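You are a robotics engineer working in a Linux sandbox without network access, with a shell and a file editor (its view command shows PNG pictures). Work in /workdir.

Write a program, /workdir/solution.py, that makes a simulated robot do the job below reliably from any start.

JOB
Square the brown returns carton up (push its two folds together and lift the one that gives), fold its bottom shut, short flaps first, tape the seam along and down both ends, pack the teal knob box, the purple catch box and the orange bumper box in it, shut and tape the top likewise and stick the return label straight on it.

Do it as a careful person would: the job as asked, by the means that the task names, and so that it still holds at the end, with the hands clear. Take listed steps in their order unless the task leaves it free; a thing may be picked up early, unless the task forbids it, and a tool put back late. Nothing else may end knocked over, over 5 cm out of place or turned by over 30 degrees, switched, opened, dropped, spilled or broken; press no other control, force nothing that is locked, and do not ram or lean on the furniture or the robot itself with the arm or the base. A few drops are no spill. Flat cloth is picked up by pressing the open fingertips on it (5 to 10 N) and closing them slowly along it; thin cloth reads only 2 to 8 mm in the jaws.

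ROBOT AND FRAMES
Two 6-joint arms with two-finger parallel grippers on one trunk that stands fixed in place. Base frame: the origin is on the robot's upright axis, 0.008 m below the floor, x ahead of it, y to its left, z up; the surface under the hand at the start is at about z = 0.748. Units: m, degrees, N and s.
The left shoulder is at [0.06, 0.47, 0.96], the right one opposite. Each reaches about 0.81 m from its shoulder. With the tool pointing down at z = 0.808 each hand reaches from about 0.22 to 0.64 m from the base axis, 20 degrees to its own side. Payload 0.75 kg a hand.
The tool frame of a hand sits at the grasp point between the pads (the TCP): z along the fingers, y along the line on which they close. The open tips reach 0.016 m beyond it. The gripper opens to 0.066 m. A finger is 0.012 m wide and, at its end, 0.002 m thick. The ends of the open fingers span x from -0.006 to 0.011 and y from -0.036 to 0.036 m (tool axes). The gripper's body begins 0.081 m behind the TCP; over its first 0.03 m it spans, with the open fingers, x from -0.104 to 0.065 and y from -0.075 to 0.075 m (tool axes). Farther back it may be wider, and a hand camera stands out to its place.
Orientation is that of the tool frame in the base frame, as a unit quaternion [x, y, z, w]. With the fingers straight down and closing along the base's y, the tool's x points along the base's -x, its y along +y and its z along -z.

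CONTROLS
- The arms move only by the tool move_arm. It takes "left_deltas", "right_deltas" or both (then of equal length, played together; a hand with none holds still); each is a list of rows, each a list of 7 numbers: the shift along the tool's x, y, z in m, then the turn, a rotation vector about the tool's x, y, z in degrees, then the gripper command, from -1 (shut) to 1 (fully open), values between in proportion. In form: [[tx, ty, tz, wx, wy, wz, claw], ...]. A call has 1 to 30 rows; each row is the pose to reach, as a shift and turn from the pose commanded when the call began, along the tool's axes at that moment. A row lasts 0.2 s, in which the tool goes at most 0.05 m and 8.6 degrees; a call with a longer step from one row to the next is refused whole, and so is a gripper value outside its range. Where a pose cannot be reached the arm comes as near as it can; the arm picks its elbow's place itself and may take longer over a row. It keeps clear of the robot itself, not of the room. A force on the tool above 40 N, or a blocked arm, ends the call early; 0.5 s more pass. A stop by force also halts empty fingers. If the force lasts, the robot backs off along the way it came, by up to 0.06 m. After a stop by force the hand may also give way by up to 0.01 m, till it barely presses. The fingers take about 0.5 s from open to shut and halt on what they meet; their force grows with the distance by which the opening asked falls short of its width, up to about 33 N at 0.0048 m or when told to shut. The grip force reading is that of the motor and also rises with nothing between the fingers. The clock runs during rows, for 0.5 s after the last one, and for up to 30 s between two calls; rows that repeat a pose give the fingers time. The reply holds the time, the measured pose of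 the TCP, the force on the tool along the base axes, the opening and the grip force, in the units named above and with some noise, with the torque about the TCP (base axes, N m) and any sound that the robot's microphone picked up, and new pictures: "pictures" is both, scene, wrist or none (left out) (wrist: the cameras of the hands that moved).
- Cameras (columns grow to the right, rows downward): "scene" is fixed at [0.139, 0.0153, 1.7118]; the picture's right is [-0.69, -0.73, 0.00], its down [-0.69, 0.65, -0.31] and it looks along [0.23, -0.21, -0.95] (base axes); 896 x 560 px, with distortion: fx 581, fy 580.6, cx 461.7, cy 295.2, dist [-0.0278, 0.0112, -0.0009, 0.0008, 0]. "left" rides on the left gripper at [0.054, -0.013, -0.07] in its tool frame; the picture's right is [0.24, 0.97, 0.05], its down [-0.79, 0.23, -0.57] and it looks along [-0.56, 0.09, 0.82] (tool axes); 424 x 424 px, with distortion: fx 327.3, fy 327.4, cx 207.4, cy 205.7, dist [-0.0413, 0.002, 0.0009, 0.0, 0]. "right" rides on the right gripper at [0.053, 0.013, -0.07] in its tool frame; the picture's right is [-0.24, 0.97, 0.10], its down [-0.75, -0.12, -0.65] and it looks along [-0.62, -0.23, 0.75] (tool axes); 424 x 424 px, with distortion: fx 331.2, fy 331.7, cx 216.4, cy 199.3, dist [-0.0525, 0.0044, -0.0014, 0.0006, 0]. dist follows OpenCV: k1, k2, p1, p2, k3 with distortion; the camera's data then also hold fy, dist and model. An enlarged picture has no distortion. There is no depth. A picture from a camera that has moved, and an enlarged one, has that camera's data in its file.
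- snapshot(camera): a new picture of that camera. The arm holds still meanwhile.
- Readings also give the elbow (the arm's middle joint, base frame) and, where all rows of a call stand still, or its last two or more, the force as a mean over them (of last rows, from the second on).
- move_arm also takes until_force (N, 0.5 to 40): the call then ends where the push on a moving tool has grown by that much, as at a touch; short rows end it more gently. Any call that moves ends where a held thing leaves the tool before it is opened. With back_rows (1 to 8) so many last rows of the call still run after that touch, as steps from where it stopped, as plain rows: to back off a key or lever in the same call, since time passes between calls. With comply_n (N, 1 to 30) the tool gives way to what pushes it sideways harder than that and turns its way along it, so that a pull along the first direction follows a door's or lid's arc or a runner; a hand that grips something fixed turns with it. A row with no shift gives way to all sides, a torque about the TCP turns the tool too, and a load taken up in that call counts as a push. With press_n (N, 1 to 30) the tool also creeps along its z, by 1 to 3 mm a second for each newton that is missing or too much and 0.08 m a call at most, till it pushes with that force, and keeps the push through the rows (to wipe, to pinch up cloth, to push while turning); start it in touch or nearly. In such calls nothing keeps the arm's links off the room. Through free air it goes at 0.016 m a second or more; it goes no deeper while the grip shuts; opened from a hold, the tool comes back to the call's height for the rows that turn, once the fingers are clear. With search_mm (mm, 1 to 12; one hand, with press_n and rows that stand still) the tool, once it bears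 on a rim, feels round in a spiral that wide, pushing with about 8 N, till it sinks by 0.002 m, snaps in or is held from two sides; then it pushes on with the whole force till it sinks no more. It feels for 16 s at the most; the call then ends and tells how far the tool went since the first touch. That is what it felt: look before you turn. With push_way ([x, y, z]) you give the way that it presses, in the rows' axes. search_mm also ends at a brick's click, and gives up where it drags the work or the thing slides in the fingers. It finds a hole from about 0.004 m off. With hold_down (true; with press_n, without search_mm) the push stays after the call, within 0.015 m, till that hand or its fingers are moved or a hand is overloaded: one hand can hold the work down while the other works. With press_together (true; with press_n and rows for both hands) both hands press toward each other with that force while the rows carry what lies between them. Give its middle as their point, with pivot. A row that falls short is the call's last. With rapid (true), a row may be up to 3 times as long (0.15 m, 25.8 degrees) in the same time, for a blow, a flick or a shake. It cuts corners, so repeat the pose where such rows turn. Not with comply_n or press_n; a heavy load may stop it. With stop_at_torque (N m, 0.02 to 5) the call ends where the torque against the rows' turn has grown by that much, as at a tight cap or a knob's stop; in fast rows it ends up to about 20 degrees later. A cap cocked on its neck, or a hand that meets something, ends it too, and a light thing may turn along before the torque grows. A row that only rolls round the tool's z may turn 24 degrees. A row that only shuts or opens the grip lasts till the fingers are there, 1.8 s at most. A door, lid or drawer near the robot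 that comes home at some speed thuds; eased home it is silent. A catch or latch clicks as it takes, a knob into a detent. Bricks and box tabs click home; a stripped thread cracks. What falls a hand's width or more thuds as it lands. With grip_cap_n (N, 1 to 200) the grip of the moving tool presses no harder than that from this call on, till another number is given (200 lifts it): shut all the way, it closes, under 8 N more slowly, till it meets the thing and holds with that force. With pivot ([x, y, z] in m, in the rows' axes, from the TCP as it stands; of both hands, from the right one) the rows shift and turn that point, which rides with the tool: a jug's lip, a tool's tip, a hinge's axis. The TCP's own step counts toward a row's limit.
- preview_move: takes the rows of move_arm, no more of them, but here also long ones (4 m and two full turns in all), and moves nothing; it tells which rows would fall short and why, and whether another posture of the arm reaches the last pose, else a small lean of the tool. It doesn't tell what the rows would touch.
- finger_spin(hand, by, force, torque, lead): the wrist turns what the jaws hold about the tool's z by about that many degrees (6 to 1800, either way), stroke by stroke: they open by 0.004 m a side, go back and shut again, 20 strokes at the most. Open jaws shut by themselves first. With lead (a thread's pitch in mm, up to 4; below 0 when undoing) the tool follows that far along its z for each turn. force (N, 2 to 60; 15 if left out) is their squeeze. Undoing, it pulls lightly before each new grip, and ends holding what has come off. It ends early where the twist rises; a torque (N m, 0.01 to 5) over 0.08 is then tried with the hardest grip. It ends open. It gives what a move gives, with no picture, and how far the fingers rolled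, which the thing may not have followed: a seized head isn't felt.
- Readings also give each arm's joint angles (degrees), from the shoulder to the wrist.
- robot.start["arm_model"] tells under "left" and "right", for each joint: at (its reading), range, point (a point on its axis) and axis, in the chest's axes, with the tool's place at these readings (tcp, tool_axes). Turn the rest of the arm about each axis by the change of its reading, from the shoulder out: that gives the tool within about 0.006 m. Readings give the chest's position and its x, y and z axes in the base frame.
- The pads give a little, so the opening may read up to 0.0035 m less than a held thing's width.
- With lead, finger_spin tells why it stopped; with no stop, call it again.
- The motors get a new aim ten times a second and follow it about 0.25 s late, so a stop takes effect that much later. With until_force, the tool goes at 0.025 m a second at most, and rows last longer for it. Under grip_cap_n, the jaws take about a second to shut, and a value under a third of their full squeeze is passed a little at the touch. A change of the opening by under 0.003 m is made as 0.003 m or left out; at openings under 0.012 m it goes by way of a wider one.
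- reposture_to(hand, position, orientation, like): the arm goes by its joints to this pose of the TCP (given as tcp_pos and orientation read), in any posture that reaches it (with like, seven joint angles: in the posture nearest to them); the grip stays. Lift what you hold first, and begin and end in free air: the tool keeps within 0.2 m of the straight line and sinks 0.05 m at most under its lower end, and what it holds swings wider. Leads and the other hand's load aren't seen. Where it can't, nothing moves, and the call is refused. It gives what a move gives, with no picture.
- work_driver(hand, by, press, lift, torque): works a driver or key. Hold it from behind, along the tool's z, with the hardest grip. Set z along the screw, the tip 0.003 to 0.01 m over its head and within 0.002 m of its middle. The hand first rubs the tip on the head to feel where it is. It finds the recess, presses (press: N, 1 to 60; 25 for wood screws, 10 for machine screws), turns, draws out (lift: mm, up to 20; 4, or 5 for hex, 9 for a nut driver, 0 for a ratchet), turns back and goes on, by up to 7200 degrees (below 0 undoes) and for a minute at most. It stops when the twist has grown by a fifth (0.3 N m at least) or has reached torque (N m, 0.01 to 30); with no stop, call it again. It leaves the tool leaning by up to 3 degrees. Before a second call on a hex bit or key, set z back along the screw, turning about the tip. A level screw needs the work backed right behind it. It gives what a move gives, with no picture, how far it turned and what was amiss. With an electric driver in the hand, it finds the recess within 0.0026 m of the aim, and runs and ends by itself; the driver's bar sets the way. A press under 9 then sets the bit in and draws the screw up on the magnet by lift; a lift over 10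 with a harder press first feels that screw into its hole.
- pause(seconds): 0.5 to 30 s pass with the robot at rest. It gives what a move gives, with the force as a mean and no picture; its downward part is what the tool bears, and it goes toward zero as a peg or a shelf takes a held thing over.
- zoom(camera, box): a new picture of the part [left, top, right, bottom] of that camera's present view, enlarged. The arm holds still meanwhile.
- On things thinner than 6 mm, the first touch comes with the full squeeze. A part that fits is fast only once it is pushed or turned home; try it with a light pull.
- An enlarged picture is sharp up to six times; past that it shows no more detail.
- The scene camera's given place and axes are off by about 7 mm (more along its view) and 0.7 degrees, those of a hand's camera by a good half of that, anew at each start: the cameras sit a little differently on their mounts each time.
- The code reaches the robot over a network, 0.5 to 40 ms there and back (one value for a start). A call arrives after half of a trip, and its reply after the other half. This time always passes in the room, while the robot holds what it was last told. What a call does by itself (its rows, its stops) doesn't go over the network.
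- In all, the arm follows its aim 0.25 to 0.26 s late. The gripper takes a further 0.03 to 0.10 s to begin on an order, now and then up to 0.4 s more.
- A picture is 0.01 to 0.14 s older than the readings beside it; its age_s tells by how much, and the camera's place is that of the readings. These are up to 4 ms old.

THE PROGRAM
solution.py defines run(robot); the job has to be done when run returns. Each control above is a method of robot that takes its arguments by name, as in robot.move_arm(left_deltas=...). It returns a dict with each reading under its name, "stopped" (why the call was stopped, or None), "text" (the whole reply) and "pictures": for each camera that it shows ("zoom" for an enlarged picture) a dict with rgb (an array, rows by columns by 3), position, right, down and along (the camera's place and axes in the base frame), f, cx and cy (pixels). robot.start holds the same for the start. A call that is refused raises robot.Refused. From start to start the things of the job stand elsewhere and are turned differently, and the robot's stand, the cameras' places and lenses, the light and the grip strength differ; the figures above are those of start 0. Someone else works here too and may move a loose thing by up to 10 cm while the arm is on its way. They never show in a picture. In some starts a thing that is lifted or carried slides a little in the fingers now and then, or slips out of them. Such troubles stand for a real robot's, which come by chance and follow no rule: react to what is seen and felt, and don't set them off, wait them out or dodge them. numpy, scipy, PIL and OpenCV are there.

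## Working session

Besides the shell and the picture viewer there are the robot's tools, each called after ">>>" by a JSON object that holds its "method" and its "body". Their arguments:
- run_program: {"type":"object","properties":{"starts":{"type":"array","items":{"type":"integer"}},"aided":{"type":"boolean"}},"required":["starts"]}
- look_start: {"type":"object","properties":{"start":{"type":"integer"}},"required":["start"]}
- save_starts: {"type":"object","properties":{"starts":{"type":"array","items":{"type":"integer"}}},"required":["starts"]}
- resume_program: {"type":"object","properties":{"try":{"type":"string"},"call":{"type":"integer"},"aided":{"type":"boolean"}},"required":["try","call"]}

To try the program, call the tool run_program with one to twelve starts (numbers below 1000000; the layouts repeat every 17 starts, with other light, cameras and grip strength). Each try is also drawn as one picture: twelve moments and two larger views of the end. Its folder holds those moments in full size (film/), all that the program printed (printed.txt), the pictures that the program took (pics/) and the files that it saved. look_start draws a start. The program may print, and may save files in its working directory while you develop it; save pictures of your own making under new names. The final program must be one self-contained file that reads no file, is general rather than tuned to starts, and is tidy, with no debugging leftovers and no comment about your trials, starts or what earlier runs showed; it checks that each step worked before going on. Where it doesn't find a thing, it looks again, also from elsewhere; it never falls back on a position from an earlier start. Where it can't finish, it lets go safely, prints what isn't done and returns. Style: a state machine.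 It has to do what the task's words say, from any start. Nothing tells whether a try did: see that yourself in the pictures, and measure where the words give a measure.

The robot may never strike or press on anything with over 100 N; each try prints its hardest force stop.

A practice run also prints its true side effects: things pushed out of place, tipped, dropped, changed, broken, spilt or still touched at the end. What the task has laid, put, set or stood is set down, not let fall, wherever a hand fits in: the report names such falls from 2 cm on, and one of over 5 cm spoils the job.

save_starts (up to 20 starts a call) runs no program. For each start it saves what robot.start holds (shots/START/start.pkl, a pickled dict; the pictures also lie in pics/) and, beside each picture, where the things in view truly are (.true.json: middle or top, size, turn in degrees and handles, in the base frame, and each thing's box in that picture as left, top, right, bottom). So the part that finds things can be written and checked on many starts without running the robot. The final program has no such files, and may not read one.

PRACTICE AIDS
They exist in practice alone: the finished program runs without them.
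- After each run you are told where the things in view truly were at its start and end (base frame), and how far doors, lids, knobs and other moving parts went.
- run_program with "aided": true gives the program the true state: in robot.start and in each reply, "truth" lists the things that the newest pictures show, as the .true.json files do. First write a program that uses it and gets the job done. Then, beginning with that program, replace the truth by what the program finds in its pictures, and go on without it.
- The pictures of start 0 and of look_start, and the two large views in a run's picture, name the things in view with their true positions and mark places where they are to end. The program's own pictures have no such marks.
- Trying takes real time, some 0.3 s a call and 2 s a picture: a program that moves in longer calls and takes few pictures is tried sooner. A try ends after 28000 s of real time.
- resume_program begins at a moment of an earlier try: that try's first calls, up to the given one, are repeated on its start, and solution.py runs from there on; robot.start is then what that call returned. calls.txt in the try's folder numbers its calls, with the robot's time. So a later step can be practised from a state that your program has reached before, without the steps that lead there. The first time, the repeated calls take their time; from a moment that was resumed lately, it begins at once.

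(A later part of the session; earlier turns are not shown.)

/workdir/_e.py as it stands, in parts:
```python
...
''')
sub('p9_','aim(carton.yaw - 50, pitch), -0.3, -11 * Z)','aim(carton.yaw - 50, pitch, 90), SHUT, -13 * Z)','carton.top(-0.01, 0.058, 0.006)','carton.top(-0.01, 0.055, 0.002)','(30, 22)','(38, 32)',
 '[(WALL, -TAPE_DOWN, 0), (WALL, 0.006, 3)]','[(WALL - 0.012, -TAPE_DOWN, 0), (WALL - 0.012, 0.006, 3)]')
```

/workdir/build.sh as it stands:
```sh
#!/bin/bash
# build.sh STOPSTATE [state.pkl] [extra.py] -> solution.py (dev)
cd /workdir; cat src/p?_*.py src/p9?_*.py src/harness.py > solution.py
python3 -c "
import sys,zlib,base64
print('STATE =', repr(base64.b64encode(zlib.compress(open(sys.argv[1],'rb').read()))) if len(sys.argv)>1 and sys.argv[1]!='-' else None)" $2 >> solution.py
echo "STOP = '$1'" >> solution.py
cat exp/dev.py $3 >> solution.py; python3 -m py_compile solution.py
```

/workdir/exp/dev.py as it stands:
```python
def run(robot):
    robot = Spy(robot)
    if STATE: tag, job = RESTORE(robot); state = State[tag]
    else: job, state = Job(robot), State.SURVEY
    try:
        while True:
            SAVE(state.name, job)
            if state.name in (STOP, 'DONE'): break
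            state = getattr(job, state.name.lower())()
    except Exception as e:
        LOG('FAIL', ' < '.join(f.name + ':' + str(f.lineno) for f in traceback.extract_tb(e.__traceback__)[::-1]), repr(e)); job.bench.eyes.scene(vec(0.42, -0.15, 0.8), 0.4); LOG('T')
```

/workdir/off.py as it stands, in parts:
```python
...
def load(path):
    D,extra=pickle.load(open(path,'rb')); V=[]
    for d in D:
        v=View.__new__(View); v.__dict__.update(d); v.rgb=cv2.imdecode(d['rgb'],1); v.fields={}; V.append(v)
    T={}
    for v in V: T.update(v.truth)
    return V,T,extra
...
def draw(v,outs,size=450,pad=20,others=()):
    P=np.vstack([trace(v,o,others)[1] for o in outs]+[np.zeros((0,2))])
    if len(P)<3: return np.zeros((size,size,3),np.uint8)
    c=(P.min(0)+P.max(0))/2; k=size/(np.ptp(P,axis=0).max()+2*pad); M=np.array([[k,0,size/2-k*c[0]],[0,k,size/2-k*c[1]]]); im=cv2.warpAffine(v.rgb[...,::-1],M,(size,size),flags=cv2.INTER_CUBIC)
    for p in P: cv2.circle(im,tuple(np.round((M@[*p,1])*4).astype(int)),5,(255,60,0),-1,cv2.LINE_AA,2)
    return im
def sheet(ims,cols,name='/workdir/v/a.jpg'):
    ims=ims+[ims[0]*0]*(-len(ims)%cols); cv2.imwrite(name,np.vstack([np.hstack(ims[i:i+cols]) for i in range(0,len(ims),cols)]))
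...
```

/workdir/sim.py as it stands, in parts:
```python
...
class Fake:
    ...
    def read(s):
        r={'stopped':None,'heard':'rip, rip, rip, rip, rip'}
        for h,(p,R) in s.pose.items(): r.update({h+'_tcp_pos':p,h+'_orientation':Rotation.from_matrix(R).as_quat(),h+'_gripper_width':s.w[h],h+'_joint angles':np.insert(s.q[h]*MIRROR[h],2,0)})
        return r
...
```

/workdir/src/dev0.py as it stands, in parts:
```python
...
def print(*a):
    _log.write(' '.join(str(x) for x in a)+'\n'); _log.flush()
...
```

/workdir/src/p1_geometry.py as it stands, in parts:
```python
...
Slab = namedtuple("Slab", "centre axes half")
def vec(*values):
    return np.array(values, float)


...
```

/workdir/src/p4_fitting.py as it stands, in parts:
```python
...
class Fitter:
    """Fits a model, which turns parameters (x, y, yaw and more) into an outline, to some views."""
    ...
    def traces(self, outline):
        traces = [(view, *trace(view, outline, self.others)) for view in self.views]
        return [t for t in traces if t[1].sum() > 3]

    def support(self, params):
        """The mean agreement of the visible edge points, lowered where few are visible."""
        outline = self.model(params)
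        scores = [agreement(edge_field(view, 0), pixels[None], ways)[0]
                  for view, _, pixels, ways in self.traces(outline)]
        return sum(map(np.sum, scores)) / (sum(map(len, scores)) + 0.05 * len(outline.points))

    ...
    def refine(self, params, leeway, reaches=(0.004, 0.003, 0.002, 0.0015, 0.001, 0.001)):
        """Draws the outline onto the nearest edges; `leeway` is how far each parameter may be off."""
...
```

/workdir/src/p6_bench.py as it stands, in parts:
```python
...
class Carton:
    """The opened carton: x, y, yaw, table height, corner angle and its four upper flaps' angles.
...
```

>>> {"method": "resume_program", "body": {"try": "070_start0", "call": 142, "aided": true}}

```text
start 0: the program ran to its end; ended at 355 s after 68 calls; force stops 0; side effects: w tape gun is still touched; picture: runs/072_start0/film.png
truly, at the start (base frame, m): brown returns carton middle [0.357, -0.201, 0.75], turned -76.0 degrees; teal knob box middle [0.276, 0.021, 0.766], turned 25.0 degrees; brown returns carton inside top [0.313, -0.212, 0.826], turned -76.0 degrees; purple catch box middle [0.389, 0.064, 0.765], turned 85.0 degrees; orange bumper box middle [0.256, 0.129, 0.763], turned 48.0 degrees; return label middle [0.53, 0.081, 0.823], turned -108.0 degrees; door panel middle [0.395, 0.228, 0.763], turned 4.0 degrees; door panel middle [0.26, 0.218, 0.763], turned 4.0 degrees; label feeder middle [0.554, 0.073, 0.785], turned -108.0 degrees; brown returns carton front bottom flap middle [0.27, -0.223, 0.75], turned to 0.0 degrees (shut 90.0, open 0.0); brown returns carton left bottom flap middle [0.266, -0.188, 0.756], turned to 0.0 degrees (shut 90.0, open 0.0); brown returns carton left wall middle [0.348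, -0.167, 0.756], turned to 2.0 degrees (shut 90.0, open 0.0); brown returns carton back wall middle [0.393, -0.346, 0.759], turned to 178.0 degrees (shut 90.0, open 0.0); brown returns carton back bottom flap middle [0.307, -0.368, 0.759], turned to 0.0 degrees (shut 90.0, open 0.0); brown returns carton left top flap middle [0.43, -0.146, 0.756], turned to 0.0 degrees (shut 90.0, open 0.0); brown returns carton front top flap middle [0.443, -0.179, 0.75], turned to 0.0 degrees (shut 90.0, open 0.0)
truly, at the end (base frame, m): brown returns carton middle [0.334, -0.262, 0.874], turned -30.0 degrees; teal knob box middle [0.276, 0.021, 0.766], turned 25.0 degrees; brown returns carton inside top [0.373, -0.195, 0.919], turned -30.0 degrees; purple catch box middle [0.389, 0.064, 0.765], turned 85.0 degrees; orange bumper box middle [0.256, 0.129, 0.763], turned 48.0 degrees; return label middle [0.53, 0.081, 0.823], turned -108.0 degrees; red tape gun middle [0.247, -0.106, 1.124], turned -34.0 degrees; brown returns carton back bottom flap middle [0.391, -0.161, 0.925], turned to 90.4 degrees (shut 90.0, open 0.0); brown returns carton left bottom flap middle [0.309, -0.157, 0.92], turned to 92.0 degrees (shut 90.0, open 0.0); brown returns carton back wall middle [0.41, -0.128, 0.874], turned to 89.5 degrees (shut 90.0, open 0.0); brown returns carton front bottom flap middle [0.354, -0.229, 0.925], turned to 90.4 degrees (shut 90.0, open 0.0); brown returns carton left wall middle [0.276, -0.138, 0.874], turned to 90.5 degrees (shut 90.0, open 0.0); brown returns carton right bottom flap middle [0.436, -0.232, 0.92], turned to 92.1 degrees (shut 90.0, open 0.0); brown returns carton right wall middle [0.469, -0.251, 0.874], turned to 90.5 degrees (shut 90.0, open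 0.0); brown returns carton back top flap middle [0.41, -0.129, 0.785], turned to 1.7 degrees (shut 90.0, open 0.0); brown returns carton left top flap middle [0.276, -0.138, 0.789], turned to 0.0 degrees (shut 90.0, open 0.0)
truly, parts that move: brown returns carton front bottom flap turns from 90 (shut) to 0 (open) degrees: 0 at the start, 0 to 90.5 on the way, 90.4 at the end; brown returns carton left bottom flap turns from 90 (shut) to 0 (open) degrees: 0 at the start, 0 to 92.7 on the way, 92 at the end; brown returns carton left wall turns from 90 (shut) to 0 (open) degrees: 2 at the start, 2 to 90.5 on the way, 90.5 at the end; brown returns carton back wall turns from 90 (shut) to 0 (open) degrees: 178 at the start, 89.5 to 178 on the way, 89.5 at the end; brown returns carton back bottom flap turns from 90 (shut) to 0 (open) degrees: 0 at the start, 0 to 90.4 on the way, 90.4 at the end; brown returns carton left top flap turns from 90 (shut) to 0 (open) degrees: 0 at the start, 0 to 0 on the way, 0 at the end; brown returns carton front top flap turns from 90 (shut) to 0 (open) degrees: 0 at the start, 0 to 1.4 on the way, 0.7 at the end; brown returns carton right wall turns from 90 (shut) to 0 (open) degrees: 90.2 at the start, 90.2 to 90.5 on the way, 90.5 at the end
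```

```bash
cd /workdir && W=150 ./L | sed -e "s/ *!! {'heard': /H/" | cut -c1-150 | awk '{printf "%s%s", $0, (/  at |H|bear/ ? " " : "\n")}'
```

```text
## runs/072_start0
[142 261] ==== STATE TAPE
[146 271] carton (0.336 -0.175 -37 0.749 90 93 48 92 47) 0.289 0.289 | BB=47 BT=2 FB=46 LB=91 LW=90 RB=90 [0.294, -0.239, 0.874] y-36.0 t90
[148 275] carton (0.339 -0.176 -37 0.749 90 92 89 92 89) 0.349 0.348 | BB=90 FB=90 LB=91 LW=90 RB=90 [0.294, -0.238, 0.874] y-37.0 t90
[150 278]   bear 0.0086 [151 280]   bear 0.00667 [152 281]   bear 0.0058 [153 282]   bear 0.00269 [153 282] off (-0.017 0.013 0)
[154 282]H'rip'} [154 282]   at (0.099 -0.006 -0.047) [155 283]   at (0.099 -0.005 -0.037) [156 284]H'rip'} [156 284]   at (0.099 -0.005 -0.027) [157 285]   at (0.099 -0.004 -0.017) [158 286]H'rip'} [158 286]   at (0.098 -0.005 -0.009) [159 287]H'rip'} [159 287]   at (0.087 -0.000 0.011) [160 287] T [-3,2,-1] [-9,7,4] | BB=90 FB=90 LB=91 LW=90 RB=90 [0.294, -0.239, 0.874] y-37.0 t90
[160 287] rips 4
[163 291]H'rip'} [163 291]   bear -0.00151 [163 291] off (0 0 0)
[164 292]   at (0.092 -0.003 0.013) [165 293]   at (0.084 -0.003 0.014) [166 294]H'rip'} [166 294]   at (0.074 -0.003 0.013) [167 295]   at (0.064 -0.003 0.013) [168 296]H'rip'} [168 296]   at (0.052 -0.003 0.013) [169 297]   at (0.044 -0.003 0.013) [170 298]H'rip'} [170 298]   at (0.033 -0.002 0.013) [171 298] T [-3,2,-1] [1,-4,2] | BB=90 FB=90 LB=93 LW=90 RB=94 [0.294, -0.239, 0.874] y-37.0 t90
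[171 298] rips 4
[178 320]   bear 0.000774 [178 320] off (0 0 0)
[179 321]   at (0.024 -0.002 0.010) [180 322]H'rip'} [180 322]   at (0.015 -0.001 0.010) [181 323]   at (0.005 -0.000 0.010) [182 324]H'rip'} [182 324]   at (-0.005 -0.000 0.010) [183 324]   at (-0.014 -0.001 0.010) [184 325]H'rip'} [184 325]   at (-0.023 0.000 0.010) [185 326]   at (-0.031 0.002 0.010) [186 327]H'rip'} [186 327]   at (-0.041 0.001 0.010) [187 328]   at (-0.051 0.003 0.010) [188 329]H'rip'} [188 329]   at (-0.060 0.000 0.010) [189 330]   at (-0.069 0.001 0.009) [190 331]H'rip'} [190 331]   at (-0.080 -0.000 0.009) [191 332]   at (-0.087 0.001 0.009) [192 333]H'rip'} [192 333]   at (-0.097 0.002 0.009) [193 334]   at (-0.106 0.002 0.009) [194 334] T [-5,-1,-1] [1,1,-1] | BB=90 BT=2 FB=90 LB=92 LW=90 RB=93 [0.294, -0.238, 0.874] y-37.0 t90
[194 334] rips 7
[197 339]H'rip'} [197 339]   bear 0.0136 [198 340]   bear 0.0112 [199 341]H'snap'} [199 341]   bear 0.0146 [200 342]   bear 0.0144 [200 342] off (0.043 -0.032 0)
[201 343]   at (-0.059 -0.008 -0.008) [202 344]   at (-0.059 -0.008 -0.019) [203 345]   at (-0.058 -0.009 -0.028) [204 346]   at (-0.058 -0.007 -0.038) [205 347]   at (-0.053 -0.009 -0.047) [206 347] T [-5,-1,-1] [8,-10,5] | BB=90 BT=2 FB=90 LB=92 LW=90 RB=92 [0.334, -0.262, 0.874] y-30.0 t90
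[206 347] rips 1
[210 355] carton (0.361 -0.222 -22 0.749 89 92 90 91 95) 0.159 0.142 | BB=90 BT=2 FB=90 LB=92 LW=90 RB=92 [0.334, -0.262, 0.874] y-30.0 t90
[210 355] ==== STATE RETURN_GUN
```

```bash
cd /workdir && cat > B <<'E'
#!/bin/bash
cd /workdir; (python3 _e.py && echo > _e.py && ./build.sh "$@" && echo built) || echo "broken (" > solution.py
E
chmod +x B; sed -i "s/'p9_'/'p9'/g; s/'(30, 22)','(38, 32)',//" _e.py; ./B RETURN_GUN runs/070_start0/state_142.pkl
```

```text
built
```

>>> {"method": "resume_program", "body": {"try": "070_start0", "call": 142, "aided": true}}

```text
start 0: the program ran to its end; ended at 337 s after 33 calls; force stops 0; side effects: w tape gun is still touched; picture: runs/073_start0/film.png
truly, at the start (base frame, m): brown returns carton middle [0.357, -0.201, 0.75], turned -76.0 degrees; teal knob box middle [0.276, 0.021, 0.766], turned 25.0 degrees; brown returns carton inside top [0.313, -0.212, 0.826], turned -76.0 degrees; purple catch box middle [0.389, 0.064, 0.765], turned 85.0 degrees; orange bumper box middle [0.256, 0.129, 0.763], turned 48.0 degrees; return label middle [0.53, 0.081, 0.823], turned -108.0 degrees; door panel middle [0.395, 0.228, 0.763], turned 4.0 degrees; door panel middle [0.26, 0.218, 0.763], turned 4.0 degrees; label feeder middle [0.554, 0.073, 0.785], turned -108.0 degrees; brown returns carton front bottom flap middle [0.27, -0.223, 0.75], turned to 0.0 degrees (shut 90.0, open 0.0); brown returns carton left bottom flap middle [0.266, -0.188, 0.756], turned to 0.0 degrees (shut 90.0, open 0.0); brown returns carton left wall middle [0.348, -0.167, 0.756], turned to 2.0 degrees (shut 90.0, open 0.0); brown returns carton back wall middle [0.393, -0.346, 0.759], turned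 to 178.0 degrees (shut 90.0, open 0.0); brown returns carton back bottom flap middle [0.307, -0.368, 0.759], turned to 0.0 degrees (shut 90.0, open 0.0); brown returns carton left top flap middle [0.43, -0.146, 0.756], turned to 0.0 degrees (shut 90.0, open 0.0); brown returns carton front top flap middle [0.443, -0.179, 0.75], turned to 0.0 degrees (shut 90.0, open 0.0)
truly, at the end (base frame, m): brown returns carton middle [0.294, -0.237, 0.874], turned -37.0 degrees; teal knob box middle [0.276, 0.021, 0.766], turned 25.0 degrees; brown returns carton inside top [0.341, -0.175, 0.919], turned -37.0 degrees; purple catch box middle [0.389, 0.064, 0.765], turned 85.0 degrees; orange bumper box middle [0.256, 0.129, 0.763], turned 48.0 degrees; return label middle [0.53, 0.081, 0.823], turned -108.0 degrees; red tape gun middle [0.21, -0.069, 1.125], turned -31.0 degrees; brown returns carton back bottom flap middle [0.363, -0.144, 0.925], turned to 90.5 degrees (shut 90.0, open 0.0); brown returns carton back wall middle [0.386, -0.113, 0.874], turned to 89.4 degrees (shut 90.0, open 0.0); brown returns carton left bottom flap middle [0.281, -0.13, 0.919], turned to 93.6 degrees (shut 90.0, open 0.0); brown returns carton front bottom flap middle [0.317, -0.206, 0.925], turned to 90.6 degrees (shut 90.0, open 0.0); brown returns carton right bottom flap middle [0.399, -0.22, 0.918], turned to 94.9 degrees (shut 90.0, open 0.0); brown returns carton left wall middle [0.251, -0.108, 0.874], turned to 90.6 degrees (shut 90.0, open 0.0); brown returns carton right wall middle [0.429, -0.242, 0.874], turned to 90.6 degrees (shut 90.0, open 0.0); brown returns carton back top flap middle [0.385, -0.114, 0.785], turned to 2.1 degrees (shut 90.0, open 0.0); brown returns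 carton left top flap middle [0.251, -0.108, 0.789], turned to 0.0 degrees (shut 90.0, open 0.0)
truly, parts that move: brown returns carton front bottom flap turns from 90 (shut) to 0 (open) degrees: 0 at the start, 0 to 90.7 on the way, 90.6 at the end; brown returns carton left bottom flap turns from 90 (shut) to 0 (open) degrees: 0 at the start, 0 to 95 on the way, 93.6 at the end; brown returns carton left wall turns from 90 (shut) to 0 (open) degrees: 2 at the start, 2 to 90.6 on the way, 90.6 at the end; brown returns carton back wall turns from 90 (shut) to 0 (open) degrees: 178 at the start, 89.4 to 178 on the way, 89.4 at the end; brown returns carton back bottom flap turns from 90 (shut) to 0 (open) degrees: 0 at the start, 0 to 90.5 on the way, 90.5 at the end; brown returns carton left top flap turns from 90 (shut) to 0 (open) degrees: 0 at the start, 0 to 0 on the way, 0 at the end; brown returns carton front top flap turns from 90 (shut) to 0 (open) degrees: 0 at the start, 0 to 1.7 on the way, 0.4 at the end; brown returns carton right wall turns from 90 (shut) to 0 (open) degrees: 90.2 at the start, 90.2 to 90.6 on the way, 90.6 at the end
```

```bash
cd /workdir && W=150 ./L | sed -e "s/ *!! {'heard': /H/" | cut -c1-150 | awk '{printf "%s%s", $0, (/  at |H|bear/ ? " " : "\n")}'
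```

```text
## runs/073_start0
[142 261] ==== STATE TAPE
[146 271] carton (0.336 -0.176 -37 0.749 90 92 48 92 47) 0.267 0.287 | BB=47 BT=2 FB=46 LB=91 LW=90 RB=90 [0.294, -0.239, 0.874] y-36.0 t90
[148 275] carton (0.339 -0.177 -37 0.749 91 92 88 92 91) 0.394 0.389 | BB=90 FB=90 LB=91 LW=90 RB=90 [0.294, -0.238, 0.874] y-37.0 t90
[150 279]   bear 0.00708 [150 279] off (0 0 0) 0.0231
[151 282]H'rip, rip'} [152 282] T [-5,1,0] [-9,8,1] | BB=90 FB=90 FT=2 LB=91 LW=91 RB=90 [0.294, -0.238, 0.874] y-37.0 t90
[152 282] rips 2
[155 286]   bear -0.000757 [155 286] off (0 0 0) 0.0216
[156 289]H'rip, rip'} [157 289] T [-5,1,-1] [1,-3,1] | BB=90 FB=91 FT=2 LB=95 LW=91 RB=97 [0.294, -0.238, 0.874] y-37.0 t90
[157 289] rips 2
[164 315]   bear 0.0015 [164 315] off (0 0 0) 0.0216
[165 321]H'rip, rip, rip, rip'} [166 321] T [-3,2,-4] [2,1,-1] | BB=90 FB=91 LB=94 LW=91 RB=96 [0.295, -0.237, 0.874] y-37.0 t90
[166 321] rips 4
[169 326]H'rip'} [169 326]   bear 0.0121 [169 326] off (0 0 0) 0.0234
[170 329]H'rip'} [171 329] T [-3,2,-4] [8,-9,5] | BB=90 FB=91 LB=94 LW=91 RB=95 [0.295, -0.237, 0.874] y-37.0 t90
[171 329] rips 2
[172 333]H'snap'} [175 336] carton (0.287 -0.177 -31 0.749 86 92 91 92 93) 0.187 0.187 | BB=90 BT=2 FB=91 LB=94 LW=91 RB=95 [0.294, -0.237, 0.874] y-37.0 t90
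[175 336] ==== STATE RETURN_GUN
```

```bash
cd /workdir && ./P 073_start0 3 400 166 171 174; sed -n 1,100p src/p3_cameras.py
```

```text
# ---------------------------------------------------------------- cameras

PLAN_LOW, PLAN_HIGH = vec(0.12, -0.8), vec(0.85, 0.45)  # corners of the area that is searched


class View:
    """A picture with its camera's pose, and the balls of the arms that may hide things in it."""

    def __init__(self, picture, hand=None, read_joints=None, claws=None):
        self.rgb = np.ascontiguousarray(picture["rgb"], np.uint8)
        self.focal = vec(picture["f"], picture.get("fy", picture["f"]))
        self.middle = vec(picture["cx"], picture["cy"])
        self.distortion = vec(*picture.get("dist", [0] * 5))
        left, _, right = np.linalg.svd(np.column_stack([picture[k] for k in ("right", "down", "along")]))
        self.stated = self.place, self.axes = vec(*picture["position"]), left @ right
        self.hand, self.read_joints, self.claws = hand, read_joints, claws
        self.balls = np.zeros((0, 3)), np.zeros(0)
        self.fields = {}

    def corrected(self, mount, offset=None):
        """The camera's true pose, given the errors of its mount and of its arm's joints."""
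        place, axes = self.stated
        if self.hand is None:
            return place + mount[:3], to_matrix(mount[3:]) @ axes
        q = self.read_joints[self.hand]
        tips, hand_axes = forward(self.hand, np.array([q, q + offset]))
        return (tips[1] + hand_axes[1] @ ((place - tips[0]) @ hand_axes[0] + mount[:3]),
                hand_axes[1] @ to_matrix(mount[3:]) @ hand_axes[0].T @ axes)

    def project(self, points):
        local = (points - self.place) @ self.axes
        xy = np.clip(local[..., :2] / np.maximum(local[..., 2:], 1e-3), -1.3, 1.3)
        square = (xy ** 2).sum(-1, keepdims=True)
        k1, k2, p1, p2, _ = self.distortion
        skew = vec(p2, p1)
        bent = xy * (1 + k1 * square + k2 * square ** 2 + 2 * (xy @ skew)[..., None]) + square * skew
        return bent * self.focal + self.middle

    def sees(self, points, slabs=()):
        """Which points lie in the picture and behind neither the robot nor one of the slabs."""
        pixels = self.project(points)
        seen = ((pixels > 3) & (pixels < vec(*self.rgb.shape[1::-1]) - 4)).all(-1)
        seen &= ~behind_balls(self.place, points, self.balls[0], 1.15 * self.balls[1])
        return seen & ~behind_slabs(self.place, points, [SHOULDER_PLATE, *slabs])


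def sample(image, pixels):
    """Values of an image at a two-dimensional array of pixel positions."""
    return cv2.remap(image, pixels.astype(np.float32), None, cv2.INTER_LINEAR,
                     borderMode=cv2.BORDER_REPLICATE)


def behind_balls(eye, points, centres, radii):
    rays, centres = points - eye, centres - eye
    lengths = np.linalg.norm(rays, axis=-1, keepdims=True)
    along = rays / lengths @ centres.T
    nearest = np.clip(along, 0, lengths)
    squares = (centres ** 2).sum(1)
    return ((squares - 2 * along * nearest + nearest ** 2 < radii ** 2) & (squares > 1.5 * radii ** 2)).any(-1)


def behind_slabs(eye, points, slabs):
    rays = unit(eye - points)
    hidden = np.zeros(points.shape[:-1], bool)
    for slab in slabs:
        start, way = (points - slab.centre) @ slab.axes, rays @ slab.axes + 1e-12
        ends = (np.multiply.outer((-1, 1), np.ones_like(way)) * (slab.half - 1e-4) - start) / way
        hidden |= ends.max(0).min(-1) > np.maximum(ends.min(0).max(-1), 0)
    return hidden


def level_grid(low, high, height, step):
    """Points of a level rectangle: x grows down the rows and y along the columns."""
    x, y = np.meshgrid(np.arange(low[0], high[0], step), np.arange(low[1], high[1], step), indexing="ij")
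    return np.dstack([x, y, np.full_like(x, height)])


def plan_view(views, height):
    """The table from far above, blended from the views; what lies at `height` comes out sharp."""
    step, far = 0.006, 100.0
    grid = level_grid(PLAN_LOW, PLAN_HIGH, height, step)
    total, weights = 0, 1e-3
    for view in views:
        rays = view.place - grid
        detail = view.focal[0] * rays[..., 2] / (rays ** 2).sum(2)
        inside = cv2.blur(cv2.erode(view.sees(grid).astype(np.float32), np.ones((7, 7))), (7, 7))
        pixels, weight = (cv2.resize(coarse, None, fx=4, fy=4) for coarse in (view.project(grid), inside * detail))
        total, weights = total + sample(view.rgb, pixels) * weight[..., None], weights + weight[..., None]
    return View(dict(rgb=total / weights, f=4 * far / step, cx=1.5, cy=1.5, position=(*PLAN_LOW, height + far),
                     right=Y, down=X, along=-Z))


def track_features(views):
    """Features seen in three views or more: for each sighting its track, its view and its ray."""
    low, step, height = vec(0.15, -0.75, 0), 0.001, 0.76
    grid = level_grid(low, (0.95, 0.6), height, step)
    sift, matcher = cv2.SIFT_create(2500, contrastThreshold=0.008), cv2.BFMatcher()
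    found = []
    for view in views:
        flat = sample(cv2.cvtColor(view.rgb, cv2.COLOR_RGB2GRAY), view.project(grid))
```

View /workdir/v/a.jpg

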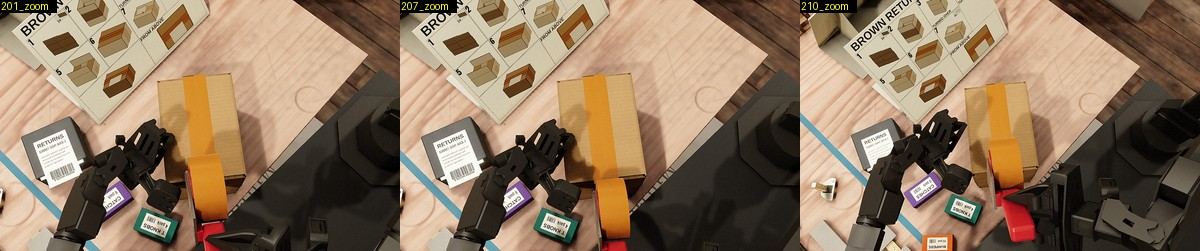

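```bash
cd /workdir && export OMP_NUM_THREADS=1 OPENBLAS_NUM_THREADS=1 && ls runs/*/look_*_carton.pkl | wc -l; cat > /tmp/t.py <<'E'
exec(open('/workdir/off.py').read())
V,T,x=load('runs/073_start0/look_175_carton.pkl')
others=[Slab(*s) for s in x['others']]
c=Carton(x['posture'],x['thing'])
bad=vec(0.287,-0.177,-31,0.749,86,92,91,92,93)
for vs in (V,V[:1],V[1:]):
    f=Fitter(lambda p:Carton(c.posture,p).outline,vs,others)
    r=f.refine(c.params,vec(0.01,0.01,4,0,3,3,3,3,3))
    print(f.support(c.params),r,f.support(r),f.support(bad),[t[1].sum() for t in f.traces(c.outline)])
sheet([draw(v,[Carton(c.posture,p).outline],size=330,others=others) for p in (c.params,bad) for v in V],4)
E
python3 /tmp/t.py; sed -n 1,59p src/p4_fitting.py; python3 ed.py Eyes | head -50
```

```text
92
0.15641736844005555 [  0.34   -0.176 -36.936   0.749  90.282  92.272  88.006  91.415  89.16 ] 0.1492230840190493 0.16927884190596648 [np.int64(88), np.int64(15)]
0.16431854378293118 [  0.34   -0.177 -37.113   0.749  89.738  92.311  88.034  91.43   89.64 ] 0.15627521629528937 0.1891716986895064 [np.int64(88)]
0.04637719050285784 [  0.343  -0.174 -37.113   0.749  90.791  92.3    88.648  91.922  90.416] 0.198295564196803 0.021308350361056 [np.int64(15)]
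# ---------------------------------------------------------------- fitting outlines to pictures

# Points along a thing's edges, the edges' directions there, and the slabs that may hide them.
Outline = namedtuple("Outline", "points tangents slabs")


@functools.cache
def cube_edges(counts):
    rows = [(np.roll(((2 * i + 1) / count - 1, a, b), axis), np.roll(X, axis))
            for axis, count in enumerate(counts) for i in range(count) for a in (-1, 1) for b in (-1, 1)]
    return tuple(map(np.array, zip(*rows)))


def slab_outline(slab, counts):
    """A slab's edges, with `counts` points on each one that runs along its three axes."""
    points, tangents = cube_edges(counts)
    return Outline(slab.centre + points * slab.half @ slab.axes.T, tangents @ slab.axes.T, [slab])


def line_outline(start, end, count):
    points = start + np.outer((np.arange(count) + 0.5) / count, end - start)
    return Outline(points, np.tile(unit(end - start), (count, 1)), [])


def sheet_outline(slab, counts):
    """The four edges of a thin slab's upper face."""
    corners = [slab.centre + slab.axes @ (slab.half * (a, b, 1)) for a, b in ((1, 1), (-1, 1), (-1, -1), (1, -1))]
    return assemble([line_outline(corners[i - 1], corners[i], counts[1 - i % 2]) for i in range(4)] + [solid(slab)])


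def solid(slab):
    return Outline(np.zeros((0, 3)), np.zeros((0, 3)), [slab])


def ring_outline(centre, radius, count):
    spokes = turn(2, np.arange(count) * 360 / count)
    return Outline(centre + radius * spokes[..., 0], spokes[..., 1], [])


def placed(slab, origin, axes):
    return Slab(origin + axes @ slab.centre, axes @ slab.axes, slab.half)


def assemble(parts, origin=np.zeros(3), axes=np.eye(3)):
    """Joins outlines that are given in a thing's own frame and sets them in the base frame."""
    points, tangents, slabs = zip(*parts)
    return Outline(origin + np.vstack(points) @ axes.T, np.vstack(tangents) @ axes.T,
                   [placed(slab, origin, axes) for slab in itertools.chain(*slabs)])


def edge_field(view, blur):
    """For each pixel, how clearly an edge runs through it, as a vector at twice its angle."""
    blur = round(blur)
    if blur and blur not in view.fields:
        view.fields[blur] = cv2.GaussianBlur(edge_field(view, 0), None, blur)
    elif blur not in view.fields:
        tone = cv2.GaussianBlur(np.log(view.rgb.astype(np.float32) + 25), None, 0.8)
        tone = tone @ np.float32([(0.33, 1.1, -0.8), (0.34, 0, 1.6), (0.33, -1.1, -0.8)])
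        tone[..., 1:] = cv2.GaussianBlur(tone[..., 1:], None, 0.8)
class Eyes:
    """Takes pictures and knows the errors of the cameras' stated poses."""

    def __init__(self, mover):
        self.mover = mover
        self.mount = np.zeros(6)
        self.overview = self.view(mover.robot.start["pictures"]["scene"])

    def view(self, picture, hand=None):
        joints = {h: self.mover.read_joints(h) for h in HANDS}
        claws = {h: claw_for(self.mover.opening(h)) for h in HANDS}
        return self.correct(View(picture, hand, joints, claws))

    def correct(self, view):
        arms = self.mover.arms
        errors = (arms[view.hand].mount, arms[view.hand].offset) if view.hand else (self.mount,)
        view.place, view.axes = view.corrected(*errors)
        balls = [arm_balls(h, view.read_joints[h] + arms[h].offset, view.claws[h]) for h in HANDS]
        view.balls = tuple(map(np.concatenate, zip(*balls)))
        return view

    def wrist(self, hand):
        return self.view(self.mover.robot.snapshot(camera=hand)["pictures"][hand], hand)

    def scene(self, centre, radius):
        """The scene camera's enlarged view of a ball of space."""
        whole = self.overview
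        size = vec(*whole.rgb.shape[1::-1]) - 1
        half = whole.focal * radius / np.linalg.norm(centre - whole.place)
        middle = np.clip(whole.project(centre), 20, size - 20)
        box = [int(v) for v in np.clip([middle - half, middle + half], 0, size).ravel()]
        return self.view(self.mover.robot.zoom(camera="scene", box=box)["pictures"]["zoom"])

    def calibrate(self, views):
        """Fits the joint and camera errors under which all views agree; returns the features' places."""
        track, source, rays = track_features(views)
        if len(track) < 150:
            raise Setback("the pictures share too few features")
        spread = np.r_[[0.006] * 3, [0.5] * 3, ([1, 1, 1, 2, 2, 3] + [0.004] * 3 + [0.3] * 3) * 2]
        sharpness = vec(*(500 if view.hand else 1500 for view in views))[source]
        gather = coo_matrix((np.ones(len(track)), (track, np.arange(len(track))))).tocsr()

        def split(x):
            parts = (x * spread).reshape(5, 6)
            return {None: (parts[0],), LEFT: (parts[2], parts[1]), RIGHT: (parts[4], parts[3])}

        def intersect(x, weights):
            places, axes = map(np.array, zip(*(view.corrected(*split(x)[view.hand]) for view in views)))
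            ways = np.einsum("nij,nj->ni", axes[source], rays)
            across = np.eye(3) - ways[:, :, None] * ways[:, None, :]
```

View /workdir/v/a.jpg

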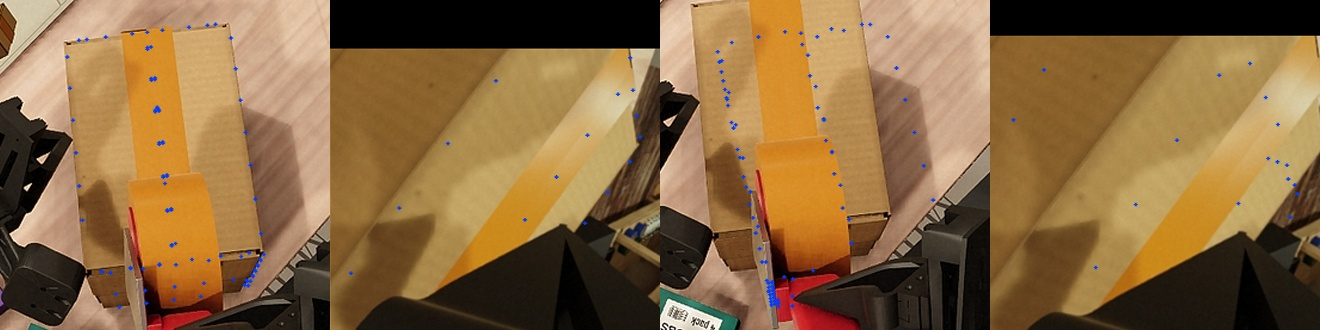

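```bash
cd /workdir && export OMP_NUM_THREADS=1 OPENBLAS_NUM_THREADS=1 && grep -n "Carton(" src/*.py | cut -c1-170; cat src/p7_carton.py
```

```text
src/p6_bench.py:28:        return Carton(self.posture, np.r_[self.params[:5], np.where(np.isin(SIDES, sides), angle, self.flaps)])
src/p6_bench.py:72:        fitter = Fitter(lambda params: Carton(self.posture, params).outline, views, others)
src/p6_bench.py:89:        return Carton(self.posture, near) if fitter.support(near) > 0.15 else None
src/p7_carton.py:62:        tube, standing = (Carton(posture, np.r_[params[:4], 90, 0, 0, 0, 0]) for posture in (LYING, BOTTOM_UP))
src/p7_carton.py:117:    bench.note(CARTON, Carton(LYING, np.r_[bench.things[name].params[:4], 88, 0, 0, 0, 0]))
src/p9_tape.py:75:    goals = [Carton(posture, vec(*spot[:2], yaw, bench.table, 90, 0, 0, 0, 0)) for spot, yaw in spots]
# ---------------------------------------------------------------- opening the carton

SHEET = Slab(HALF_WIDTH * X, np.eye(3), vec(HALF_WIDTH + HALF_LENGTH, HALF_HEIGHT + FLAP, 0.015))
LEFT_OF_SHEET = Slab(-HALF_LENGTH * X, np.eye(3), vec(0.046, HALF_HEIGHT + FLAP, 0.045))
FLAT_CORNER = 2
# Corner angles with the force between the folds; then with the push on the upper fold, along and down.
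SQUEEZE = [(2, 0), (2, 16), (8, 16), (18, 14), (30, 11), (45, 8), (60, 6.5), (72, 6), (80, 6)]
OVERFOLD = [(82, 6, 17), (95, 4, 16), (105, 2.5, 12), (115, 2, 9), (125, 2, 7), (136, 2.5, 6)]
EASE_OFF = [(120, 2, 2), (105, 1.5, 1), (90, 0, 0), (78, 0, 0)]


def folds(params, corner):
    """The lying carton's low left fold and its right one, at a corner angle."""
    origin, axes = pose_of(params)
    low = origin + axes @ vec(-HALF_LENGTH, 0, BOARD)
    return low, low + 2 * axes @ vec(HALF_LENGTH + HALF_WIDTH * cos(corner), 0, HALF_WIDTH * sin(corner))


def slid(params, by):
    return np.r_[params[:2] + by[:2], params[2:]]


def squeeze_path(hand, params, start, offset, swing, pitch):
    """Down beside a fold, then against it and along with it as the carton opens from a corner angle."""
    along, across = heading(params[2]), heading(params[2] + 90)
    reach = np.linalg.norm((folds(params, start)[1] - SHOULDER[RIGHT])[:2])
    path = []
    for corner, force in SQUEEZE:
        corner = max(corner, start)
        low, high = folds(params, corner)
        push = min(force, MOST_LAG * JOINT_STIFFNESS[0] / reach ** 2) * unit(high - low)
        if hand == LEFT:
            place = low + offset * across - (0.002 + BOARD * sin(corner)) * along - 0.0025 * Z
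            path.append(Waypoint(place, aim(params[2] + swing, pitch, -90), SHUT, 0.6 * push * (1, 1, 0) - 9 * Z))
        else:
            axes = aim(params[2] + 180 + swing, np.interp(corner, (10, 80), (pitch, 74)))
            path.append(Waypoint(high + offset * across + 0.0005 * Z + 0.003 * axes[:, 0], axes, -0.4, -push))
    beside = moved(path[0], 0.006 * along if hand == RIGHT else 0.002 * Z - 0.005 * along)
    return [moved(beside, 0.1 * Z), moved(beside, 0.03 * Z), beside] + path


def best_squeeze(mover, params, corner, ignore=()):
    """Paths for both hands with the flat carton at a place, and how easy they are."""
    styles = {LEFT: itertools.product((0, -0.02, 0.02), (0, 15), (52, 57, 62, 45)),
              RIGHT: itertools.product((0, -0.02, 0.02), (0,), (62, 70, 78))}
    paths, eases = {}, {}
    for hand in HANDS:
        paths[hand], eases[hand] = easiest(
            (squeeze_path(hand, params, corner, *style) for style in styles[hand]),
            lambda path: mover.ease(hand, path[2::3], (FLAT, CARTON, TABLE, *ignore)))
    return paths, min(eases.values())


def place_to_open(bench):
    """The flat carton's parameters at the nearest place where both hands get at its folds."""
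    params = bench.things[FLAT].params

    def room(by, slab):
        return bench.room([placed(slab, *pose_of(slid(params, by)))], (GUN, LABEL, GUIDE))

    def pinch_room(params):
        tube, standing = (Carton(posture, np.r_[params[:4], 90, 0, 0, 0, 0]) for posture in (LYING, BOTTOM_UP))
        return easiest(PINCH_STYLES[::3], lambda style: bench.mover.ease(
            style[0], pinch_path(tube, standing, *style[1:])[:4], (FLAT, *BOXES)))[1]

    def rate(by):
        if by.any() and (params[0] + by[0] < bench.edge + 0.09
                         or min(room(share * by, SHEET) for share in (0.5, 1)) < min(room(NOUGHT, SHEET), 0.006)):
            return -9
        return min(best_squeeze(bench.mover, slid(params, by), FLAT_CORNER, BOXES)[1], pinch_room(slid(params, by)),
                   1 + room(by, LEFT_OF_SHEET) / 0.01 - 2) + 0.3 * (not by.any())

    shifts = [length * heading(way) for length in (0.015, 0.03, 0.05, 0.07, 0.1, 0.13) for way in range(270, -90, -20)]
    return slid(params, easiest([NOUGHT] + shifts, rate)[0])


def drag_flat(bench, goal):
    """The open right fingertips press on the flat carton and slide it."""
    flat = bench.things[FLAT]

    def drag_path(pitch):
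        origin, axes = flat.pose
        by = pose_of(goal)[0] - origin
        place = origin + axes @ vec(HALF_WIDTH, 0, FOLD_HEIGHT + BOARD)
        down = Waypoint(place, aim(bearing(RIGHT, place), pitch), OPEN, -8 * Z)
        return [moved(down, 0.1 * Z), moved(down, 0.005 * Z), down, down._replace(force=3 * unit(by) - 8 * Z),
                Waypoint(place + by, down.axes, OPEN, 3 * unit(by) - 8 * Z), moved(down, by), moved(down, by + 0.06 * Z)]

    bench.mover.go(0.06, **bench.approach(FLAT, lambda: {RIGHT: easiest(
        map(drag_path, (80, 90, 100, 65)), lambda path: bench.mover.ease(RIGHT, path, (FLAT, TABLE)))[0]}))
    flat.params = goal
    bench.note(FLAT)


def pop_open(bench):
    """Pushes the two folds together and lifts the right one until the carton stands nearly square."""
    mover = bench.mover
    name = CARTON if CARTON in bench.things else FLAT

    def plan():
        params = bench.things[name].params
        return best_squeeze(mover, params, params[4] if name == CARTON else FLAT_CORNER)[0]

    def go(speed, part):
        mover.go(speed, **{hand: path[part] for hand, path in paths.items()})
        TRACE(mover, bench, True)
        return mover.closing_in()

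    paths = bench.approach(name, plan)
    go(0.07, slice(1, 4))
    sag = mover.error(RIGHT)[2] * Z
    paths[RIGHT][3:5] = [waypoint._replace(place=waypoint.place - sag) for waypoint in paths[RIGHT][3:5]]
    squeezed = go(0.04, slice(3, 5))
    if not -0.007 < go(0.04, slice(5, 8)) - squeezed < 0.02 or squeezed > 0.02:
        go(0.06, slice(6, 0, -1))
        raise Setback("the carton has not opened")
    bench.note(CARTON, Carton(LYING, np.r_[bench.things[name].params[:4], 88, 0, 0, 0, 0]))
    mover.obstacles.pop(FLAT, None)
    go(0.05, slice(8, None))


def overfold(bench):
    """With the right fingers in the upper fold, bends the creases on so far that they spring back to square."""
    mover = bench.mover
    carton, start = bench.things[CARTON], mover.arms[RIGHT].waypoint

    def held(corner, push, down):
        by = folds(carton.params, corner)[1] - folds(carton.params, SQUEEZE[-1][0])[1]
        return Waypoint(start.place + by, start.axes, start.claw, -push * carton.along - down * Z)

    mover.go(right=[held(*OVERFOLD[0])])
    mover.go(left=[moved(mover.arms[LEFT].waypoint, up * Z - back * carton.along)
                   for up, back in ((0.01, 0.004), (0.07, 0.03), (0.15, 0.14))])
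    TRACE(mover, bench, True)
    for step in OVERFOLD[1:]:
        mover.go(0.05, right=[held(*step)])
        TRACE(mover, bench, step[0] in (105, 136))
    mover.wait(20)
    mover.go(0.05, right=[held(*step) for step in EASE_OFF])
    mover.shift(right=0.05 * Z + 0.02 * carton.along)
    bench.look(CARTON, step_back=True, corners=range(20, 110, 5))


# ---------------------------------------------------------------- carrying and turning it

CLAMP_FORCE = 10
CLAMP_STYLES = {LEFT: [(swing, pitch, 90) for pitch in (20, 42) for swing in (0, -15, 15, -30, 30)],
                RIGHT: [(swing, pitch, sense) for pitch in (35, 45, 25) for swing in (0, 25) for sense in (1, -1)]}
PINCH_STYLES = [(hand, slant, sense, on_way) for hand, slants in ((RIGHT, (15, 25, 0, 40)), (LEFT, (-55, -40)))
                for slant in slants for sense in (-1, 1) for on_way in (0.5, 1, 0)]


def pinch_path(carton, goal, slant, sense, on_way):
    """The way of a hand that takes the lying carton by its upper flap, swings it up and sets it down."""
    hinge, axes = carton.hinge(LEFT_SIDE)
    fingers = axes @ vec(0, sin(slant), -cos(slant))
    hand, dipped = (frame(fingers - dip * Z, sense * Z) for dip in (0, 0.3))
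    pinch = hinge + (FLAP - 0.022) * axes[:, 2] - hand @ PAD_MIDDLE
    stations = [(0, carton.centre[2] + 0.06, 0)]
    stations += [(on_way, goal.centre[2] + 0.05, share) for share in (0.1, 0.3, 0.5, 0.7, 0.9)]
    stations += [(1, goal.centre[2] + up, share) for up, share in ((0.045, 0.92), (0.008, 0.95), (0, 1))]
    path = [Waypoint(pinch - back * dipped[:, 2] + up * Z, dipped, 0.2)
            for back, up in ((0.034 / cos(slant), 0.04), (0.034 / cos(slant), -0.004), (0, 0.002))]
    for way, height, share in stations:
        centre = vec(*(carton.centre + way * (goal.centre - carton.centre))[:2], height)
        turned = turn(2, way * wrap(goal.yaw - carton.yaw)) @ to_matrix(share * carton.roll_to(goal) * carton.along)
        path.append(Waypoint(centre + turned @ (pinch - carton.centre), turned @ hand, SHUT))
    return path + [moved(path[-1], 0.036 * Z)._replace(claw=0.2)]


def best_pinch(mover, carton, goal, ignore=()):
    (hand, *style), ease = easiest(PINCH_STYLES, lambda style: mover.ease(
        style[0], pinch_path(carton, goal, *style[1:]), (FLAT, CARTON, *ignore)))
    return {hand: pinch_path(carton, goal, *style)}, ease


def stand_on_end(bench, goal):
    """Stands the open tube, which would fold up between two hands, on its end with one."""
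    mover = bench.mover
    (hand, path), = bench.approach(CARTON, lambda: best_pinch(mover, bench.things[CARTON], goal)[0]).items()
    mover.go(0.07, **{hand: path[1:3]})
    mover.grip(hand, SHUT, grip_cap_n=200)
    for part in (path[3:4], path[4:7], path[7:10], path[10:-1]):
        mover.go(0.1, **{hand: part})
        TRACE(mover, bench, True, mover.arms[hand].pose[0]); LOG(hand, mover.opening(hand))
    mover.grip(hand, path[-1].claw)
    mover.go(**{hand: path[-1:]})
    bench.note(CARTON, goal)
    bench.look(CARTON, step_back=True)


def fingers_on(point, inward, wish, sense):
    """The pose of shut fingers on a face, leaning from `inward` toward the direction wished for.

    Their tips hold best with the whole edge on the face, so they lean about that edge.
    """
    edge = unit(np.cross(inward, wish))
    along = to_matrix(45 * edge) @ inward
    axes = frame(along, sense * np.cross(along, edge))
    return point - axes @ PAD_MIDDLE, axes


def clamp_path(hand, carton, goal, swing, pitch, roll):
    """The way of a hand that bears on an end wall while the carton is lifted, rolled and set down.

    The shut right fingers are a pivot; the open left ones drive the roll.
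    """
    spin = carton.roll_to(goal)
    high = vec(*goal.centre[:2], goal.params[3] + 0.175)
    rolling_yaw = min(carton.yaw, -55)
    stations = [(carton.centre, carton.yaw, 0, 1), (vec(*carton.centre[:2], high[2] - 0.02), carton.yaw, 0, 0.7)]
    stations += [(high, rolling_yaw, share, 0) for share in np.linspace(0, 1, 9)]
    stations += [(high, (rolling_yaw + goal.yaw) / 2, 1, 0.4), (high - 0.02 * Z, goal.yaw, 1, 0.8),
                 (goal.centre + 0.001 * Z, goal.yaw, 1, 1)]
    path = []
    for centre, yaw, share, lean in stations:
        inward = heading(yaw + 180 * (hand == RIGHT))
        point = centre - (END_FACE + 0.002) * inward + turn(2, yaw) @ turn(0, (share - 1) * spin) @ (0.008 * Z)
        if hand == RIGHT:
            pose = fingers_on(point, inward, aim(90 + swing, pitch)[:, 2], roll)
        else:
            axes = aim(yaw + lean * swing, lean * pitch, roll + share * spin)
            pose = point - 0.034 * sin(lean * pitch) * inward - axes @ PAD_MIDDLE, axes
        path.append(Waypoint(*pose, OPEN if hand == LEFT else SHUT, CLAMP_FORCE * inward))
    first, last = (moved(waypoint, -0.02 * unit(waypoint.force)) for waypoint in (path[0], path[-1]))
    return [moved(first, 0.07 * Z - 0.02 * unit(path[0].force)), first, moved(path[0], NOUGHT), *path,
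            moved(path[-1], NOUGHT), last, moved(last, 0.05 * Z - 0.01 * unit(path[-1].force))]


def best_clamp(mover, carton, goal, ignore=()):
    paths, eases = {}, {}
    for hand in HANDS:
        paths[hand], eases[hand] = easiest((clamp_path(hand, carton, goal, *style) for style in CLAMP_STYLES[hand]),
                                           lambda path: mover.ease(hand, path, (FLAT, CARTON, *ignore)))
    return paths, min(eases.values())


def carry(bench, goal):
    """Takes the carton between both hands and sets it down as `goal` stands."""
    mover = bench.mover
    paths = bench.approach(CARTON, lambda: best_clamp(mover, bench.things[CARTON], goal)[0])

    def go(speed, start, end=None):
        mover.go(speed, **{hand: path[start:end] for hand, path in paths.items()})

    go(0.08, 1, 2)
    go(0.04, 2, 4)
    for start, end in ((4, 5), (5, 6), (6, 10), (10, 14), (14, -4)):
        go(0.08, start, end)
        TRACE(mover, bench, True)
        if mover.closing_in() > 0.014:
            raise Setback("the carton has slipped out of the hands")
    go(0.05, -4, -3)
    TRACE(mover, bench, True)
    go(0.06, -3)
    bench.note(CARTON, goal)
    return bench.look(CARTON, step_back=True)


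# ---------------------------------------------------------------- folding its flaps

def fold_path(carton, side, sense, lean):
    """The shut fingertips press on a flap's edge, draw it inward along its arc and let it rise again."""
    hinge, axes = carton.hinge(side)
    out = axes[:, 0]
    hand = frame(lean * out - Z, sense * axes[:, 1])
    start = min(carton.flaps[side], 60)

    def on_edge(angle):
        edge = hinge + axes @ turn(1, -angle) @ vec(BOARD / 2, 0, FLAP - np.interp(angle, (40, 90), (0, 0.003)))
        force = -np.interp(angle, (15, 60), (8, 3.5)) * Z - np.interp(angle - start, (0, 10, 35), (0, 2, 0)) * out
        return Waypoint(edge - hand @ PAD_MIDDLE, hand, SHUT, force)

    path = [on_edge(angle) for angle in np.linspace(start, 95, 10)]
    return [moved(path[0], 0.03 * Z), moved(path[0], NOUGHT), *path,
            *(moved(on_edge(angle), up * Z) for angle, up in ((70, 0), (50, 0.002), (45, 0.045)))]


def crease_path(carton, side):
    """The open fingers go down astride an end wall and pinch its flap against it."""
    hinge, axes = carton.hinge(side)
    out = axes[:, 0]
    hand = frame(0.27 * out + 0.2 * carton.across - Z, -carton.along)
    middle = hinge - 0.014 * out + 0.025 * carton.across
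    down = [Waypoint(middle + height * Z + outward * out, hand, claw) for height, outward, claw in
            ((0.1, 0, OPEN), (0.04, 0, OPEN), (-0.02, 0, OPEN), (-0.03, 0, 0.4), (-0.038, 0.003, 0.1))]
    return down + [down[-1]._replace(claw=-0.35)] * 12 + down[-2::-1]


def best_fold(mover, carton, side):
    styles = itertools.product((0, 0.2, -0.2, 0.35, -0.35), (1, -1))
    return easiest((fold_path(carton, side, sense, lean) for lean, sense in styles),
                   lambda path: mover.ease(RIGHT, path[::2], (FLAT, CARTON)))


def fold_flap(bench, side):
    path = bench.approach(CARTON, lambda: {RIGHT: best_fold(bench.mover, bench.things[CARTON], side)[0]})[RIGHT]
    for part in (path[:3], path[3:6], path[6:12], path[12:]):
        bench.mover.go(0.05, 2, right=part)
        TRACE(bench.mover, bench, True, bench.things[CARTON].top())
    bench.note(CARTON, bench.things[CARTON].with_flaps([side], 50))


def crease_flap(bench, side):
    bench.mover.go(0.05, **bench.approach(CARTON, lambda: {RIGHT: crease_path(bench.things[CARTON], side)}))
    bench.note(CARTON, bench.things[CARTON].with_flaps([side], 92))
```

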